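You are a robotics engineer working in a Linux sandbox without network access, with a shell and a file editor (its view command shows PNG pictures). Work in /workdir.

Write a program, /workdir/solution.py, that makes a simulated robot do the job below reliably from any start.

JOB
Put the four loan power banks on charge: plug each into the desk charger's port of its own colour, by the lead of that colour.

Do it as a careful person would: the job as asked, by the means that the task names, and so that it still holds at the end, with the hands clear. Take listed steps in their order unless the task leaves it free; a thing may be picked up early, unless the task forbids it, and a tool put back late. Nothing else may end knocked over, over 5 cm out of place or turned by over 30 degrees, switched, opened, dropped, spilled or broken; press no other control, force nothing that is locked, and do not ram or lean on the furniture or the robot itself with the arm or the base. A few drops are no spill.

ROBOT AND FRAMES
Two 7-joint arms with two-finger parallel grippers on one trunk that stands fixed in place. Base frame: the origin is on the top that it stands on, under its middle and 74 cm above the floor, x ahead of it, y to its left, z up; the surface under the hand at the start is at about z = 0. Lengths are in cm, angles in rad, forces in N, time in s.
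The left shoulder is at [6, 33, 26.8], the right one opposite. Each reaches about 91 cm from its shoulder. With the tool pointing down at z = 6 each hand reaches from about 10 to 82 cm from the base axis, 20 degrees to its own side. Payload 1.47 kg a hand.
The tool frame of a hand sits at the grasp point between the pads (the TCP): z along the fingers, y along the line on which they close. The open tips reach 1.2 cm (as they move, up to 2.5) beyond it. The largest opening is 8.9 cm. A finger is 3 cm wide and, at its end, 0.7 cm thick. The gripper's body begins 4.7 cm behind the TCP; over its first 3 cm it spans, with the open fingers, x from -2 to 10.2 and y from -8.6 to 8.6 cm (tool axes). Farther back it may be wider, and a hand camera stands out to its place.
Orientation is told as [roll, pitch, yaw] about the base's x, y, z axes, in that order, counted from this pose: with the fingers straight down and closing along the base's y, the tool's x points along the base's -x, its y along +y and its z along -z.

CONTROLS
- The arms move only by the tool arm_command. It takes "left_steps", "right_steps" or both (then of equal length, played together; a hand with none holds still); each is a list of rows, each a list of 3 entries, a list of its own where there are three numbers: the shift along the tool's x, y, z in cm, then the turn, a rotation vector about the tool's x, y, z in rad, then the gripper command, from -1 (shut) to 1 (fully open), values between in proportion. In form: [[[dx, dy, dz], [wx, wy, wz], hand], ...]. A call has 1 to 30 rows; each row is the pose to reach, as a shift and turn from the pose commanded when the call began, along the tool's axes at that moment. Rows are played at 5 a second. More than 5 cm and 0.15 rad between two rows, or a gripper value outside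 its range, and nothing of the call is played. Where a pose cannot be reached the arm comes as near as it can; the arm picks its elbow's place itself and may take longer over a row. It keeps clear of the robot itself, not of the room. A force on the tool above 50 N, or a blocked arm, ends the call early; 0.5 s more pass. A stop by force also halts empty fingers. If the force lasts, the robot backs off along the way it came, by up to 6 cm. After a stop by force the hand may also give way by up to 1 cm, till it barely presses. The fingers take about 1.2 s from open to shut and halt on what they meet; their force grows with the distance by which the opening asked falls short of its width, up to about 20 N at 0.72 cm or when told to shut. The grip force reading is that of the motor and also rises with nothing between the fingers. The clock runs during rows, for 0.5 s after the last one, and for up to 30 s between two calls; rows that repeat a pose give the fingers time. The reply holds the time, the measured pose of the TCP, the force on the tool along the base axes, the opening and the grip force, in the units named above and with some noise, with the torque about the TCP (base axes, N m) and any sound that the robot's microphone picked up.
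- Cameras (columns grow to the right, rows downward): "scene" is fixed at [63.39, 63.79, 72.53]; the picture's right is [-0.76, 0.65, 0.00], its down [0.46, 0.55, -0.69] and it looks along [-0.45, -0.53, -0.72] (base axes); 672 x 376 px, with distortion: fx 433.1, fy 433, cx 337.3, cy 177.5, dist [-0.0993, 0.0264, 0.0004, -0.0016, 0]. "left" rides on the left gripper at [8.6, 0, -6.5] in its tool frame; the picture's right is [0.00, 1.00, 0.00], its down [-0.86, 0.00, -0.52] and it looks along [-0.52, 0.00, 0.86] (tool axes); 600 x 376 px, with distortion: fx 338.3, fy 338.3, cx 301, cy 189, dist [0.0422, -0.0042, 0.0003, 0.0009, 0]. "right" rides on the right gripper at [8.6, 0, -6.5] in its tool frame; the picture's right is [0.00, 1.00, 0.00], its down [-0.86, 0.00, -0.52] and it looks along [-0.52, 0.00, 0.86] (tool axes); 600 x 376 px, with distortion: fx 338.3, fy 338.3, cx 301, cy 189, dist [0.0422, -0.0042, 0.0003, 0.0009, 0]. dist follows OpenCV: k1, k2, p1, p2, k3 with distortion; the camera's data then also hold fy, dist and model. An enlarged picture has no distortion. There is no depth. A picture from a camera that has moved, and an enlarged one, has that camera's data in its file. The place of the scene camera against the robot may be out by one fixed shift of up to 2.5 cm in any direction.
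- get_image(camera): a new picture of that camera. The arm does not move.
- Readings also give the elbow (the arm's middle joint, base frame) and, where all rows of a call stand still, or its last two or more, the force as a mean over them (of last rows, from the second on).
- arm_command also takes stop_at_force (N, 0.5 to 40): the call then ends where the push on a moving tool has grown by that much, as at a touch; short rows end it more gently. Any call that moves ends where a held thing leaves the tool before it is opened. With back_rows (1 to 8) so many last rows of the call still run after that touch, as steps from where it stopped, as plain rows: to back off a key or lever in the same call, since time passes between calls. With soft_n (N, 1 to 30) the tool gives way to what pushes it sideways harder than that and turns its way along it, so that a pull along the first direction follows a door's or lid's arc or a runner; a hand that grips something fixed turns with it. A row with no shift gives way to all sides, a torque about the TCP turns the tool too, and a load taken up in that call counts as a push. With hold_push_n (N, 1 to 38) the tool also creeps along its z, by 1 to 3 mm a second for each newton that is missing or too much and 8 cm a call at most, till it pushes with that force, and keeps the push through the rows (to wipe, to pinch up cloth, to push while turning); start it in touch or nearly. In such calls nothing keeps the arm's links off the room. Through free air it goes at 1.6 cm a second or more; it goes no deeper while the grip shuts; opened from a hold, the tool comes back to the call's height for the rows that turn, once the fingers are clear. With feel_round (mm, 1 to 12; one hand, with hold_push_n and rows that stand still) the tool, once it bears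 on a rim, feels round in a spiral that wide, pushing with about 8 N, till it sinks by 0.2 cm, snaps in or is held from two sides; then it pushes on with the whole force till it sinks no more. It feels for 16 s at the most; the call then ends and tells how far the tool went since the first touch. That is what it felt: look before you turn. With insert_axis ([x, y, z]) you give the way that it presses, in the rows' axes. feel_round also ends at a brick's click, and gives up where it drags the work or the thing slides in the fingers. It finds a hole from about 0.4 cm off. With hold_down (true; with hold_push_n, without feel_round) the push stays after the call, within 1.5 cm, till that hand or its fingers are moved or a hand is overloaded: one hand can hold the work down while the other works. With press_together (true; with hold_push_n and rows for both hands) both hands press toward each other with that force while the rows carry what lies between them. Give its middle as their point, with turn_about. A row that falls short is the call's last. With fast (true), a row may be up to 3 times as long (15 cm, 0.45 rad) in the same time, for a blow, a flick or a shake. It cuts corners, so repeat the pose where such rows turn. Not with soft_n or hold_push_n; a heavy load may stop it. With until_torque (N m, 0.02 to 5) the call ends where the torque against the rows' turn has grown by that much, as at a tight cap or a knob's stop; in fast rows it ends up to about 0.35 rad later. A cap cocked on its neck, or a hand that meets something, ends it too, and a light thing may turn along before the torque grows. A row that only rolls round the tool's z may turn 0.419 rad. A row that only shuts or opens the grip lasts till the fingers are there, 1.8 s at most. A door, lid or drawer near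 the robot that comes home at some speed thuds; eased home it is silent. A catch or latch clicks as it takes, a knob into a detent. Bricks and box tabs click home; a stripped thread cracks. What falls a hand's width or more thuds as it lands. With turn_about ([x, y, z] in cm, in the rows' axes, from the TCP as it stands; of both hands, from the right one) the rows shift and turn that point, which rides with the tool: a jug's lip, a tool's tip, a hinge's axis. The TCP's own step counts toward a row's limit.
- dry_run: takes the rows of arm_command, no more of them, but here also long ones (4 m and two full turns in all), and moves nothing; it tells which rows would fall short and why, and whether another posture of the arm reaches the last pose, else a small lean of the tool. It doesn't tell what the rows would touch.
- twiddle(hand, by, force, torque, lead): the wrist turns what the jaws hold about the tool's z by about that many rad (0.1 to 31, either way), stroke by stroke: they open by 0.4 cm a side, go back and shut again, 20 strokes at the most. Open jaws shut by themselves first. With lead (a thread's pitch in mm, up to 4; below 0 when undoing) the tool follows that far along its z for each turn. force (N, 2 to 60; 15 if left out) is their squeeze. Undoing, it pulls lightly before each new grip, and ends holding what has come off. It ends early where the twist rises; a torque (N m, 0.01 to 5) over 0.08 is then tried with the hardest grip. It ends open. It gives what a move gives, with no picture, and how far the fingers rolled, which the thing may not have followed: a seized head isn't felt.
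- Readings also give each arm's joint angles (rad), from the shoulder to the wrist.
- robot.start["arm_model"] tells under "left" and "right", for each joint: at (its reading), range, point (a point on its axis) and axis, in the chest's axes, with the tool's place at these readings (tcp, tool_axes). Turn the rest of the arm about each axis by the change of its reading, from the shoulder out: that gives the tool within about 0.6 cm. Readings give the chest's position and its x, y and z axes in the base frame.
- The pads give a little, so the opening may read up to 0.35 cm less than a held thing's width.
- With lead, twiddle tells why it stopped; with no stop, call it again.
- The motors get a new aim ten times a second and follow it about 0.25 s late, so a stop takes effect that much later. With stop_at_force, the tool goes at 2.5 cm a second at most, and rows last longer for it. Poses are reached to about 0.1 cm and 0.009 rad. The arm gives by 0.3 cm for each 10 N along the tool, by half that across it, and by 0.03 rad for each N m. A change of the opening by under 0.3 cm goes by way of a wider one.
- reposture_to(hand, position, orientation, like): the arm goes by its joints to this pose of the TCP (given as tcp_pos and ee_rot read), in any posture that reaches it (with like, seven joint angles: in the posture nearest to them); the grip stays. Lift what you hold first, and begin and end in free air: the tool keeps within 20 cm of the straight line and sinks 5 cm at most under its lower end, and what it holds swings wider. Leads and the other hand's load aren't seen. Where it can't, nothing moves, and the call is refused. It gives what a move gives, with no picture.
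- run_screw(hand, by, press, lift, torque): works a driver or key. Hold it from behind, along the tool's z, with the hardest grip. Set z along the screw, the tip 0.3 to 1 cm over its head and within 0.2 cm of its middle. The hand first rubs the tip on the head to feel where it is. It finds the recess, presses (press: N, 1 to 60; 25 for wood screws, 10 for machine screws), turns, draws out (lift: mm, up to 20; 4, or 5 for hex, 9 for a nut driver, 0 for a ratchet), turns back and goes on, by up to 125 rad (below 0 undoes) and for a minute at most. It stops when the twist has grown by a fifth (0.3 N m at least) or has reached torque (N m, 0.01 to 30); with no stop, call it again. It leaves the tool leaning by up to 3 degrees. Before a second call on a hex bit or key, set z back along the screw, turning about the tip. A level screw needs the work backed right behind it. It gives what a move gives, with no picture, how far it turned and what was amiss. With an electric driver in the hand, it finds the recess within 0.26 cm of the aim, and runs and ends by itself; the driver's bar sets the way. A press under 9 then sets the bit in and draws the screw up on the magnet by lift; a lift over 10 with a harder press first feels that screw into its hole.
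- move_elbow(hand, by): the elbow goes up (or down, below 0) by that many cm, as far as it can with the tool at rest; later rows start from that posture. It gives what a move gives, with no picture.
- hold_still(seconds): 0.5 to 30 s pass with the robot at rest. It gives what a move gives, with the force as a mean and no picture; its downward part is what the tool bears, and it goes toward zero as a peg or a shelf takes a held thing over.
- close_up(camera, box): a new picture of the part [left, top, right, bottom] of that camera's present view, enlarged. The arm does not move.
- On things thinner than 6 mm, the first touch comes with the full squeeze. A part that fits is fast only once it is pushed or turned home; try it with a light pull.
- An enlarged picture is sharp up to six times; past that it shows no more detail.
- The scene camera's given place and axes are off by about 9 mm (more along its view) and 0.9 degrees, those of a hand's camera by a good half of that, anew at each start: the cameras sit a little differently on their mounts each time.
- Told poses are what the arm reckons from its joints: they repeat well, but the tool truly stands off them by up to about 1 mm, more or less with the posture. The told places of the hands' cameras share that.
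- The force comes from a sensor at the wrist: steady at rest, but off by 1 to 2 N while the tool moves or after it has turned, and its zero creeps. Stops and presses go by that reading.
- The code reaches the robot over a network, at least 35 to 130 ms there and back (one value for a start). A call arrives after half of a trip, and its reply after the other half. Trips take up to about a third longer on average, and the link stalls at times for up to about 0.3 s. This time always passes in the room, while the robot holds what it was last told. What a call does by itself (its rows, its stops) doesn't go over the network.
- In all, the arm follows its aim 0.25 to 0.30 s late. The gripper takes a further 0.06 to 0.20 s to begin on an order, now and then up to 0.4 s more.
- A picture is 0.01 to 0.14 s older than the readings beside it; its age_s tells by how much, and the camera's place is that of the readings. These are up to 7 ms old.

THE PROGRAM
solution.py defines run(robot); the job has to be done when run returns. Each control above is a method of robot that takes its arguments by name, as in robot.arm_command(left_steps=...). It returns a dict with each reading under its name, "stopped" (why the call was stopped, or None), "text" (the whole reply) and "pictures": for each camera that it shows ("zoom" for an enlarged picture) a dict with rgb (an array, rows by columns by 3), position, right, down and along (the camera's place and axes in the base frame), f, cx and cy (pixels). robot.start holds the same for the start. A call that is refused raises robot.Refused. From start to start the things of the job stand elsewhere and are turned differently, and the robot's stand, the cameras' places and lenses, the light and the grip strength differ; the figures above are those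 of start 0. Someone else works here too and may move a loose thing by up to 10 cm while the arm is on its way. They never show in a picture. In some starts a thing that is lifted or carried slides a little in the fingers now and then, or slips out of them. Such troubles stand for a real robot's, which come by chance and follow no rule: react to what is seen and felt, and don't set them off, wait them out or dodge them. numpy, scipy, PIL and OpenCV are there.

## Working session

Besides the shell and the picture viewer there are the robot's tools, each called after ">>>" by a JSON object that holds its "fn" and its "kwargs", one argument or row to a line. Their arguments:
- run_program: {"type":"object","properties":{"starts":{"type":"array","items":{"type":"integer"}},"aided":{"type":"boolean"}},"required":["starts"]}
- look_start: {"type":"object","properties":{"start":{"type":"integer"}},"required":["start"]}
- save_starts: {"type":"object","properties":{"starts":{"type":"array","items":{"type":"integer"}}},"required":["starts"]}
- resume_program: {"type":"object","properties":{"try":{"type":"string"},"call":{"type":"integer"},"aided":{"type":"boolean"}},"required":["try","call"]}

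Start 0 reads:
time_s: 0.0
left_tcp_pos: [41.9, 19.69, 30.36]
left_ee_rot: [0.0, 0.0, 0.0]
left_force: [0.0, 0.0, 0.0]
left_ft_torque: [0.0, 0.0, 0.0]
left_opening: 8.89
left_finger_force: 0.1
left_joint angles: [0.672, -0.34, -0.272, 2.154, -0.093, 1.319, -2.702]
left_elbow: [3.01, 37.2, 56.11]
right_tcp_pos: [36.97, -13.06, 32.66]
right_ee_rot: [0.0, 0.0, 0.0]
right_force: [0.0, 0.0, 0.0]
right_ft_torque: [0.0, 0.0, 0.0]
right_opening: 8.89
right_finger_force: 0.0
right_joint angles: [1.084, -0.417, -0.412, 2.128, -0.166, 1.403, -2.41]
right_elbow: [4.3, -40.6, 55.49]
chest position: [0.02, 0.01, 26.8]
chest axes: [[1.0, -0.0004, 0.0], [0.0004, 1.0, 0.0], [0.0, 0.0, 1.0]]
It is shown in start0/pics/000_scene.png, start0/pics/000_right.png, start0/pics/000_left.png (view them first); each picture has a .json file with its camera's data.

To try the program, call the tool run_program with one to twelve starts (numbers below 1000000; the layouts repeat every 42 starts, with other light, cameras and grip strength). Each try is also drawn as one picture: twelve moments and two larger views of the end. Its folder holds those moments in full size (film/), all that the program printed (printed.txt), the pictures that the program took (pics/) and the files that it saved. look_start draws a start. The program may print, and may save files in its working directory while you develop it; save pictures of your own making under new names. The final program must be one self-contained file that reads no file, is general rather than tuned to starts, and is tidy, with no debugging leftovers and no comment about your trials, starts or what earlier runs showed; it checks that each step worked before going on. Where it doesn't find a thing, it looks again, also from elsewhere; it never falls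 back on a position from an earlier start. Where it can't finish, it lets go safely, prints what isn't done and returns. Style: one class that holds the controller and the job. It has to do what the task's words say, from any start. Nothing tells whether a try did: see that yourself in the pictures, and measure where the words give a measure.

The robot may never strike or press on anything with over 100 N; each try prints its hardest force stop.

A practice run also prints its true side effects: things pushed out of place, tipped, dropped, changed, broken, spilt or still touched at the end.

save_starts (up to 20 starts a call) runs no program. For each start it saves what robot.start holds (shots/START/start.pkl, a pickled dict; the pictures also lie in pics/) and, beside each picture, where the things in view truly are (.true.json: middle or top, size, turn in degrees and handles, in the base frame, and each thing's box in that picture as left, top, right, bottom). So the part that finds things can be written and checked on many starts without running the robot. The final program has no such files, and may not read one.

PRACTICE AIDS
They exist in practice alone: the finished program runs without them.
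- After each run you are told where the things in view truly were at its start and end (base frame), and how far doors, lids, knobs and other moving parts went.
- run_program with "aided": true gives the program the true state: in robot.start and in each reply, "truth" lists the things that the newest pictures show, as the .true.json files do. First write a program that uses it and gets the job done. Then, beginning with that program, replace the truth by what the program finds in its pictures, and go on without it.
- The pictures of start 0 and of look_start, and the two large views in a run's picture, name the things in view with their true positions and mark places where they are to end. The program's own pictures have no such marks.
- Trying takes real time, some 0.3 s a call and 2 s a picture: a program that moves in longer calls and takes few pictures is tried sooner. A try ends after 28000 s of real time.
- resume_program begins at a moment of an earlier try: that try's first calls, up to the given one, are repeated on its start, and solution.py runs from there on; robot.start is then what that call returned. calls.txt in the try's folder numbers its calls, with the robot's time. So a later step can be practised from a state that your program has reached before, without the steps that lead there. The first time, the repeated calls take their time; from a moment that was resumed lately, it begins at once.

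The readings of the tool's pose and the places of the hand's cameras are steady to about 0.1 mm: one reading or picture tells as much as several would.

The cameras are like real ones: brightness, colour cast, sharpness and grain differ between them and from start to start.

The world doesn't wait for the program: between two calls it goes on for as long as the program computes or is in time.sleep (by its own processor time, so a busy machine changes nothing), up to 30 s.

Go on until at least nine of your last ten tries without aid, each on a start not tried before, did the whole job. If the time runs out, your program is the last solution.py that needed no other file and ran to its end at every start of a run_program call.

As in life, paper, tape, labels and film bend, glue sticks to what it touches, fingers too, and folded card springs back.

```bash
cd /workdir; ls -laR . | head -50; cat start0/pics/*.json; nproc; free -g; python3 -c "import cv2, scipy, numpy, sys; print(cv2.__version__, scipy.__version__, numpy.__version__, sys.version)"
```

```text
.:
total 16
drwxr-xr-x  4 agent agent 4096 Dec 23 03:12 .
drwxr-xr-x 22 root  root  4096 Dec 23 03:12 ..
drwxr-xr-x  2 agent agent 4096 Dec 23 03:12 pics
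drwxr-xr-x  3 agent agent 4096 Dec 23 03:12 start0

./pics:
total 8
drwxr-xr-x 2 agent agent 4096 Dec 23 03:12 .
drwxr-xr-x 4 agent agent 4096 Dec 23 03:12 ..

./start0:
total 12
drwxr-xr-x 3 agent agent 4096 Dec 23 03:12 .
drwxr-xr-x 4 agent agent 4096 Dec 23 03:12 ..
drwxr-xr-x 2 agent agent 4096 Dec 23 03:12 pics

./start0/pics:
total 920
drwxr-xr-x 2 agent agent   4096 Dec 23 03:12 .
drwxr-xr-x 3 agent agent   4096 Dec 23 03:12 ..
-rw-r--r-- 1 agent agent    272 Jan  1  1970 000_left.json
-rw-r--r-- 1 agent agent 246605 Jan  1  1970 000_left.png
-rw-r--r-- 1 agent agent    271 Jan  1  1970 000_right.json
-rw-r--r-- 1 agent agent 276287 Jan  1  1970 000_right.png
-rw-r--r-- 1 agent agent    273 Jan  1  1970 000_scene.json
-rw-r--r-- 1 agent agent 392114 Jan  1  1970 000_scene.png
{"position": [33.25, 19.68, 36.84], "right": [-0.0016, 1.0, -0.0016], "down": [0.8566, 0.0021, 0.5159], "along": [0.5159, -0.0005, -0.8566], "f": 338.3, "cx": 301.0, "cy": 189.0, "fy": 338.3, "dist": [0.0422, -0.0042, 0.0003, 0.0009, 0], "model": "radial", "age_s": 0.015}{"position": [28.24, -13.09, 39.06], "right": [-0.001, 1.0, -0.001], "down": [0.8564, 0.0015, 0.5163], "along": [0.5163, -0.0003, -0.8564], "f": 338.3, "cx": 301.0, "cy": 189.0, "fy": 338.3, "dist": [0.0422, -0.0042, 0.0003, 0.0009, 0], "model": "radial", "age_s": 0.038}{"position": [63.39, 63.79, 72.53], "right": [-0.764, 0.6452, 0.0], "down": [0.4643, 0.5498, -0.6944], "along": [-0.4481, -0.5305, -0.7196], "f": 433.1, "cx": 337.3, "cy": 177.5, "fy": 433.0, "dist": [-0.0993, 0.0264, 0.0004, -0.0016, 0], "model": "radial", "age_s": 0.043}2
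               total        used        free      shared  buff/cache   available
Mem:               3           0           3           0           0           3
Swap:              0           0           0
4.12.0 1.16.1 2.3.5 3.13.15 (main, Aug  5 2026, 12:25:43) [GCC 15.3.0]
```

View /workdir/start0/pics/000_scene.png

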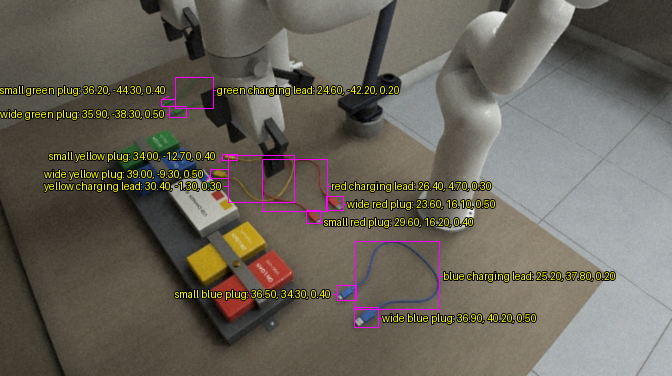

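View /workdir/start0/pics/000_right.png

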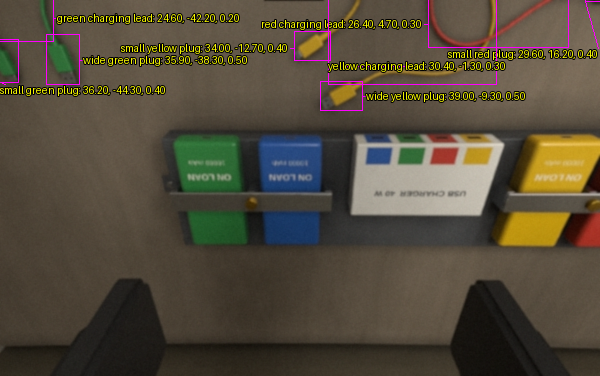

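View /workdir/start0/pics/000_left.png

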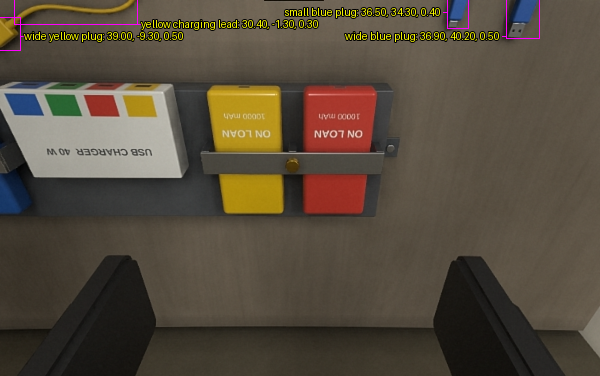

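>>> {"fn": "save_starts", "kwargs": {
  "starts": [0,1,2,3,4,5,6,7,8,9,10,11,12,13,14,15,16,17,18,19]
}}

```text
shots/0: start.pkl, pics/000_scene.true.json, pics/000_right.true.json, pics/000_left.true.json
shots/1: start.pkl, pics/000_scene.true.json, pics/000_right.true.json, pics/000_left.true.json
shots/2: start.pkl, pics/000_scene.true.json, pics/000_right.true.json, pics/000_left.true.json
shots/3: start.pkl, pics/000_scene.true.json, pics/000_right.true.json, pics/000_left.true.json
shots/4: start.pkl, pics/000_scene.true.json, pics/000_right.true.json, pics/000_left.true.json
shots/5: start.pkl, pics/000_scene.true.json, pics/000_right.true.json, pics/000_left.true.json
shots/6: start.pkl, pics/000_scene.true.json, pics/000_right.true.json, pics/000_left.true.json
shots/7: start.pkl, pics/000_scene.true.json, pics/000_right.true.json, pics/000_left.true.json
shots/8: start.pkl, pics/000_scene.true.json, pics/000_right.true.json, pics/000_left.true.json
shots/9: start.pkl, pics/000_scene.true.json, pics/000_right.true.json, pics/000_left.true.json
shots/10: start.pkl, pics/000_scene.true.json, pics/000_right.true.json, pics/000_left.true.json
shots/11: start.pkl, pics/000_scene.true.json, pics/000_right.true.json, pics/000_left.true.json
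shots/12: start.pkl, pics/000_scene.true.json, pics/000_right.true.json, pics/000_left.true.json
shots/13: start.pkl, pics/000_scene.true.json, pics/000_right.true.json, pics/000_left.true.json
shots/14: start.pkl, pics/000_scene.true.json, pics/000_right.true.json, pics/000_left.true.json
shots/15: start.pkl, pics/000_scene.true.json, pics/000_right.true.json, pics/000_left.true.json
shots/16: start.pkl, pics/000_scene.true.json, pics/000_right.true.json, pics/000_left.true.json
shots/17: start.pkl, pics/000_scene.true.json, pics/000_right.true.json, pics/000_left.true.json
shots/18: start.pkl, pics/000_scene.true.json, pics/000_right.true.json, pics/000_left.true.json
shots/19: start.pkl, pics/000_scene.true.json, pics/000_right.true.json, pics/000_left.true.json
```

>>> {"fn": "look_start", "kwargs": {
  "start": 1
}}

```text
time_s: 0.0
left_tcp_pos: [38.76, 5.28, 30.5]
left_ee_rot: [0.002, -0.002, -0.005]
left_force: [0.0, 0.0, 0.0]
left_ft_torque: [0.0, 0.0, 0.0]
left_opening: 8.87
left_finger_force: 0.1
left_joint angles: [0.578, -0.173, 0.115, 2.004, 0.019, 1.307, -2.461]
left_elbow: [5.8, 32.42, 56.6]
right_tcp_pos: [48.6, -45.45, 29.12]
right_ee_rot: [-0.002, 0.0, 0.0]
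right_force: [0.0, 0.0, 0.0]
right_ft_torque: [0.0, 0.0, 0.0]
right_opening: 8.87
right_finger_force: 0.0
right_joint angles: [-1.033, -0.157, 0.7, 1.988, 0.105, 1.276, 2.772]
right_elbow: [8.61, -30.7, 56.41]
chest position: [0.0, 0.01, 26.81]
chest axes: [[1.0, -0.0004, 0.0], [0.0004, 1.0, 0.0], [0.0, 0.0, 1.0]]
pictures: runs/002_start1/pics/000_scene.png, runs/002_start1/pics/000_right.png, runs/002_start1/pics/000_left.png
```

```bash
cd /workdir; ls -R shots/0; cat shots/0/pics/000_scene.true.json; echo; cat shots/0/pics/000_left.true.json; python3 -c "
import pickle
s=pickle.load(open('shots/0/start.pkl','rb'))
for k,v in s.items():
    if k=='pictures':
        for c,p in v.items():
            print(c,{a:(b if a!='rgb' else b.shape) for a,b in p.items()})
    else: print(k,repr(v))
"
```

```text
shots/0:
pics
start.pkl

shots/0/pics:
000_left.json
000_left.png
000_left.true.json
000_right.json
000_right.png
000_right.true.json
000_scene.json
000_scene.png
000_scene.true.json
{"time_s": 0.0, "things": [{"name": "blue charging lead", "centre": [25.2, 37.8, 0.2], "corners": [[20.7, 31.8, 0.2], [34.0, 34.4, 0.4], [34.1, 40.4, 0.5], [21.2, 44.2, 0.2]], "top_z": 0.5, "box": [355, 241, 439, 309]}, {"name": "wide blue plug", "centre": [36.9, 40.2, 0.5], "size": [1.6, 0.9, 3.8], "yaw": -93.0, "tilt": 90, "foot_top_z": [0.0, 0.9], "box": [354, 307, 378, 327]}, {"name": "small blue plug", "centre": [36.5, 34.3, 0.4], "size": [1.3, 0.8, 3.1], "yaw": -93.0, "tilt": 90, "foot_top_z": [0.0, 0.8], "box": [337, 285, 356, 300]}, {"name": "red charging lead", "centre": [26.4, 4.7, 0.3], "corners": [[20.2, 0.3, 0.2], [32.9, 0.8, 0.4], [29.6, 13.8, 0.4], [23.6, 13.3, 0.5]], "top_z": 0.6, "box": [262, 159, 327, 211]}, {"name": "wide red plug", "centre": [23.6, 16.1, 0.5], "size": [1.6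, 0.9, 3.8], "yaw": 0.0, "tilt": 90, "foot_top_z": [0.0, 0.9], "box": [326, 196, 343, 210]}, {"name": "small red plug", "centre": [29.6, 16.2, 0.4], "size": [1.3, 0.8, 3.1], "yaw": 0.0, "tilt": 90, "foot_top_z": [0.0, 0.8], "box": [306, 210, 320, 223]}, {"name": "yellow charging lead", "centre": [30.4, -1.3, 0.3], "corners": [[32.7, -10.6, 0.4], [37.6, -6.8, 0.5], [33.1, 5.8, 0.2], [22.8, -1.7, 0.5]], "top_z": 0.5, "box": [228, 155, 294, 202]}, {"name": "wide yellow plug", "centre": [39.0, -9.3, 0.5], "size": [1.6, 0.9, 3.8], "yaw": -150.0, "tilt": 90, "foot_top_z": [0.0, 0.9], "box": [210, 169, 228, 178]}, {"name": "small yellow plug", "centre": [34.0, -12.7, 0.4], "size": [1.3, 0.8, 3.1], "yaw": -147.0, "tilt": 90, "foot_top_z": [0.0, 0.8], "box": [222, 154, 237, 160]}, {"name": "green charging lead", "centre": [24.6, -42.2, 0.2], "corners": [[20.9, -48.8, 0.2], [33.8, -44.5, 0.4], [33.1, -38.5, 0.5], [19.8, -36.5, 0.2]], "top_z": 0.5, "box": [175, 77, 213, 108]}, {"name": "wide green plug", "centre": [35.9, -38.3, 0.5], "size": [1.6, 0.9, 3.8], "yaw": -86.0, "tilt": 90, "foot_top_z": [0.0, 0.9], "box": [169, 106, 186, 117]}, {"name": "small green plug", "centre": [36.2, -44.3, 0.4], "size": [1.3, 0.8, 3.1], "yaw": -86.0, "tilt": 90, "foot_top_z": [0.0, 0.8], "box": [161, 99, 175, 106]}]}
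{"time_s": 0.0, "things": [{"name": "blue charging lead", "centre": [25.2, 37.8, 0.2], "corners": [[20.7, 31.8, 0.2], [34.0, 34.4, 0.4], [34.1, 40.4, 0.5], [21.2, 44.2, 0.2]], "top_z": 0.5}, {"name": "wide blue plug", "centre": [36.9, 40.2, 0.5], "size": [1.6, 0.9, 3.8], "yaw": -93.0, "tilt": 90, "foot_top_z": [0.0, 0.9], "box": [506, -3, 539, 38]}, {"name": "small blue plug", "centre": [36.5, 34.3, 0.4], "size": [1.3, 0.8, 3.1], "yaw": -93.0, "tilt": 90, "foot_top_z": [0.0, 0.8], "box": [447, -2, 468, 28]}, {"name": "red charging lead", "centre": [26.4, 4.7, 0.3], "corners": [[20.2, 0.3, 0.2], [32.9, 0.8, 0.4], [29.6, 13.8, 0.4], [23.6, 13.3, 0.5]], "top_z": 0.6}, {"name": "wide red plug", "centre": [23.6, 16.1, 0.5], "size": [1.6, 0.9, 3.8], "yaw": 0.0, "tilt": 90, "foot_top_z": [0.0, 0.9]}, {"name": "small red plug", "centre": [29.6, 16.2, 0.4], "size": [1.3, 0.8, 3.1], "yaw": 0.0, "tilt": 90, "foot_top_z": [0.0, 0.8]}, {"name": "yellow charging lead", "centre": [30.4, -1.3, 0.3], "corners": [[32.7, -10.6, 0.4], [37.6, -6.8, 0.5], [33.1, 5.8, 0.2], [22.8, -1.7, 0.5]], "top_z": 0.5, "box": [14, -4, 137, 24]}, {"name": "wide yellow plug", "centre": [39.0, -9.3, 0.5], "size": [1.6, 0.9, 3.8], "yaw": -150.0, "tilt": 90, "foot_top_z": [0.0, 0.9], "box": [-7, 17, 20, 50]}, {"name": "small yellow plug", "centre": [34.0, -12.7, 0.4], "size": [1.3, 0.8, 3.1], "yaw": -147.0, "tilt": 90, "foot_top_z": [0.0, 0.8]}, {"name": "green charging lead", "centre": [24.6, -42.2, 0.2], "corners": [[20.9, -48.8, 0.2], [33.8, -44.5, 0.4], [33.1, -38.5, 0.5], [19.8, -36.5, 0.2]], "top_z": 0.5}, {"name": "wide green plug", "centre": [35.9, -38.3, 0.5], "size": [1.6, 0.9, 3.8], "yaw": -86.0, "tilt": 90, "foot_top_z": [0.0, 0.9]}, {"name": "small green plug", "centre": [36.2, -44.3, 0.4], "size":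 [1.3, 0.8, 3.1], "yaw": -86.0, "tilt": 90, "foot_top_z": [0.0, 0.8]}]}stopped None
text 'time_s: 0.0\nleft_tcp_pos: [41.9, 19.69, 30.36]\nleft_ee_rot: [0.0, 0.0, 0.0]\nleft_force: [0.0, 0.0, 0.0]\nleft_ft_torque: [0.0, 0.0, 0.0]\nleft_opening: 8.89\nleft_finger_force: 0.1\nleft_joint angles: [0.672, -0.34, -0.272, 2.154, -0.093, 1.319, -2.702]\nleft_elbow: [3.01, 37.2, 56.11]\nright_tcp_pos: [36.97, -13.06, 32.66]\nright_ee_rot: [0.0, 0.0, 0.0]\nright_force: [0.0, 0.0, 0.0]\nright_ft_torque: [0.0, 0.0, 0.0]\nright_opening: 8.89\nright_finger_force: 0.0\nright_joint angles: [1.084, -0.417, -0.412, 2.128, -0.166, 1.403, -2.41]\nright_elbow: [4.3, -40.6, 55.49]\nchest position: [0.02, 0.01, 26.8]\nchest axes: [[1.0, -0.0004, 0.0], [0.0004, 1.0, 0.0], [0.0, 0.0, 1.0]]'
time_s 0.0
left_tcp_pos [41.9, 19.69, 30.36]
left_ee_rot [0.0, 0.0, 0.0]
left_force [0.0, 0.0, 0.0]
left_ft_torque [0.0, 0.0, 0.0]
left_opening 8.89
left_finger_force 0.1
left_joint angles [0.672, -0.34, -0.272, 2.154, -0.093, 1.319, -2.702]
left_elbow [3.01, 37.2, 56.11]
right_tcp_pos [36.97, -13.06, 32.66]
right_ee_rot [0.0, 0.0, 0.0]
right_force [0.0, 0.0, 0.0]
right_ft_torque [0.0, 0.0, 0.0]
right_opening 8.89
right_finger_force 0.0
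right_joint angles [1.084, -0.417, -0.412, 2.128, -0.166, 1.403, -2.41]
right_elbow [4.3, -40.6, 55.49]
chest position [0.02, 0.01, 26.8]
chest axes [[1.0, -0.0004, 0.0], [0.0004, 1.0, 0.0], [0.0, 0.0, 1.0]]
scene {'position': array([63.39, 63.79, 72.53]), 'right': array([-0.764 ,  0.6452,  0.    ]), 'down': array([ 0.4643,  0.5498, -0.6944]), 'along': array([-0.4481, -0.5305, -0.7196]), 'f': 433.1, 'cx': 337.3, 'cy': 177.5, 'fy': 433.0, 'dist': array([-0.0993,  0.0264,  0.0004, -0.0016,  0.    ]), 'model': 'radial', 'age_s': 0.043, 'rgb': (376, 672, 3)}
right {'position': array([ 28.24, -13.09,  39.06]), 'right': array([-0.001,  1.   , -0.001]), 'down': array([0.8564, 0.0015, 0.5163]), 'along': array([ 5.163e-01, -3.000e-04, -8.564e-01]), 'f': 338.3, 'cx': 301.0, 'cy': 189.0, 'fy': 338.3, 'dist': array([ 0.0422, -0.0042,  0.0003,  0.0009,  0.    ]), 'model': 'radial', 'age_s': 0.038, 'rgb': (376, 600, 3)}
left {'position': array([33.25, 19.68, 36.84]), 'right': array([-0.0016,  1.    , -0.0016]), 'down': array([0.8566, 0.0021, 0.5159]), 'along': array([ 5.159e-01, -5.000e-04, -8.566e-01]), 'f': 338.3, 'cx': 301.0, 'cy': 189.0, 'fy': 338.3, 'dist': array([ 0.0422, -0.0042,  0.0003,  0.0009,  0.    ]), 'model': 'radial', 'age_s': 0.015, 'rgb': (376, 600, 3)}
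arm_model {'left': {'at': [0.67265, -0.34086, -0.2714, 2.15321, -0.09198, 1.31912, -2.70212], 'range': [[-3.05433, 3.05433], [-2.02458, 2.05949], [-3.05433, 3.05433], [-0.05236, 3.15905], [-3.05433, 3.05433], [-1.65806, 3.10669], [-3.05433, 3.05433]], 'point': [[6.0, 33.0, 0.0], [6.0, 33.0, 0.0], [-1.66, 39.1, 27.62], [2.94, 37.24, 29.31], [35.01, 22.96, 28.24], [35.01, 22.96, 28.24], [41.88, 19.73, 18.54]], 'axis': [[0.0, 0.0, -1.0], [0.623, 0.7822, 0.0], [0.2616, -0.2083, -0.9424], [0.4026, 0.911, -0.0897], [-0.8765, 0.4118, 0.2493], [0.4251, 0.9051, -0.0007], [0.0006, 0.0005, 1.0]], 'slides': [False, False, False, False, False, False, False], 'tcp': [41.87, 19.72, 3.56], 'tool_axes': [[-1.0, -0.0005, 0.0006], [-0.0005, 1.0, -0.0005], [-0.0006, -0.0005, -1.0]]}, 'right': {'at': [1.08315, -0.41678, -0.41172, 2.12668, -0.16546, 1.40272, -2.4103], 'range': [[-3.05433, 3.05433], [-2.02458, 2.05949], [-3.05433, 3.05433], [-0.05236, 3.15905], [-3.05433, 3.05433], [-1.65806, 3.10669], [-3.05433, 3.05433]], 'point': [[6.0, -33.0, 0.0], [6.0, -33.0, 0.0], [0.44, -43.48, 26.8], [4.36, -40.58, 28.74], [31.3, -18.12, 30.55], [31.3, -18.12, 30.55], [36.96, -13.05, 20.84]], 'axis': [[0.0, 0.0, 1.0], [-0.8834, 0.4686, 0.0], [-0.1897, -0.3576, 0.9144], [-0.6382, 0.7527, 0.162], [0.7339, 0.6583, -0.1674], [-0.6678, 0.7444, -0.0004], [0.0002, -0.0003, -1.0]], 'slides': [False, False, False, False, False, False, False], 'tcp': [36.96, -13.06, 5.86], 'tool_axes': [[-1.0, 0.0, -0.0002], [0.0, 1.0, -0.0003], [0.0002, -0.0003, -1.0]]}}
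```

View /workdir/runs/002_start1/pics/000_scene.png

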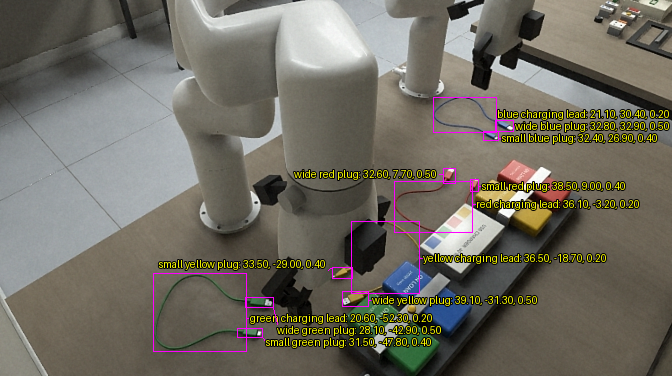

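>>> {"fn": "save_starts", "kwargs": {
  "starts": [20,21,22,23,24,25,26,27,28,29,30,31,32,33,34,35,36,37,38,39]
}}

```text
shots/20: start.pkl, pics/000_scene.true.json, pics/000_right.true.json, pics/000_left.true.json
shots/21: start.pkl, pics/000_scene.true.json, pics/000_right.true.json, pics/000_left.true.json
shots/22: start.pkl, pics/000_scene.true.json, pics/000_right.true.json, pics/000_left.true.json
shots/23: start.pkl, pics/000_scene.true.json, pics/000_right.true.json, pics/000_left.true.json
shots/24: start.pkl, pics/000_scene.true.json, pics/000_right.true.json, pics/000_left.true.json
shots/25: start.pkl, pics/000_scene.true.json, pics/000_right.true.json, pics/000_left.true.json
shots/26: start.pkl, pics/000_scene.true.json, pics/000_right.true.json, pics/000_left.true.json
shots/27: start.pkl, pics/000_scene.true.json, pics/000_right.true.json, pics/000_left.true.json
shots/28: start.pkl, pics/000_scene.true.json, pics/000_right.true.json, pics/000_left.true.json
shots/29: start.pkl, pics/000_scene.true.json, pics/000_right.true.json, pics/000_left.true.json
shots/30: start.pkl, pics/000_scene.true.json, pics/000_right.true.json, pics/000_left.true.json
shots/31: start.pkl, pics/000_scene.true.json, pics/000_right.true.json, pics/000_left.true.json
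shots/32: start.pkl, pics/000_scene.true.json, pics/000_right.true.json, pics/000_left.true.json
shots/33: start.pkl, pics/000_scene.true.json, pics/000_right.true.json, pics/000_left.true.json
shots/34: start.pkl, pics/000_scene.true.json, pics/000_right.true.json, pics/000_left.true.json
shots/35: start.pkl, pics/000_scene.true.json, pics/000_right.true.json, pics/000_left.true.json
shots/36: start.pkl, pics/000_scene.true.json, pics/000_right.true.json, pics/000_left.true.json
shots/37: start.pkl, pics/000_scene.true.json, pics/000_right.true.json, pics/000_left.true.json
shots/38: start.pkl, pics/000_scene.true.json, pics/000_right.true.json, pics/000_left.true.json
shots/39: start.pkl, pics/000_scene.true.json, pics/000_right.true.json, pics/000_left.true.json
```

>>> {"fn": "save_starts", "kwargs": {
  "starts": [40,41]
}}

```text
shots/40: start.pkl, pics/000_scene.true.json, pics/000_right.true.json, pics/000_left.true.json
shots/41: start.pkl, pics/000_scene.true.json, pics/000_right.true.json, pics/000_left.true.json
```

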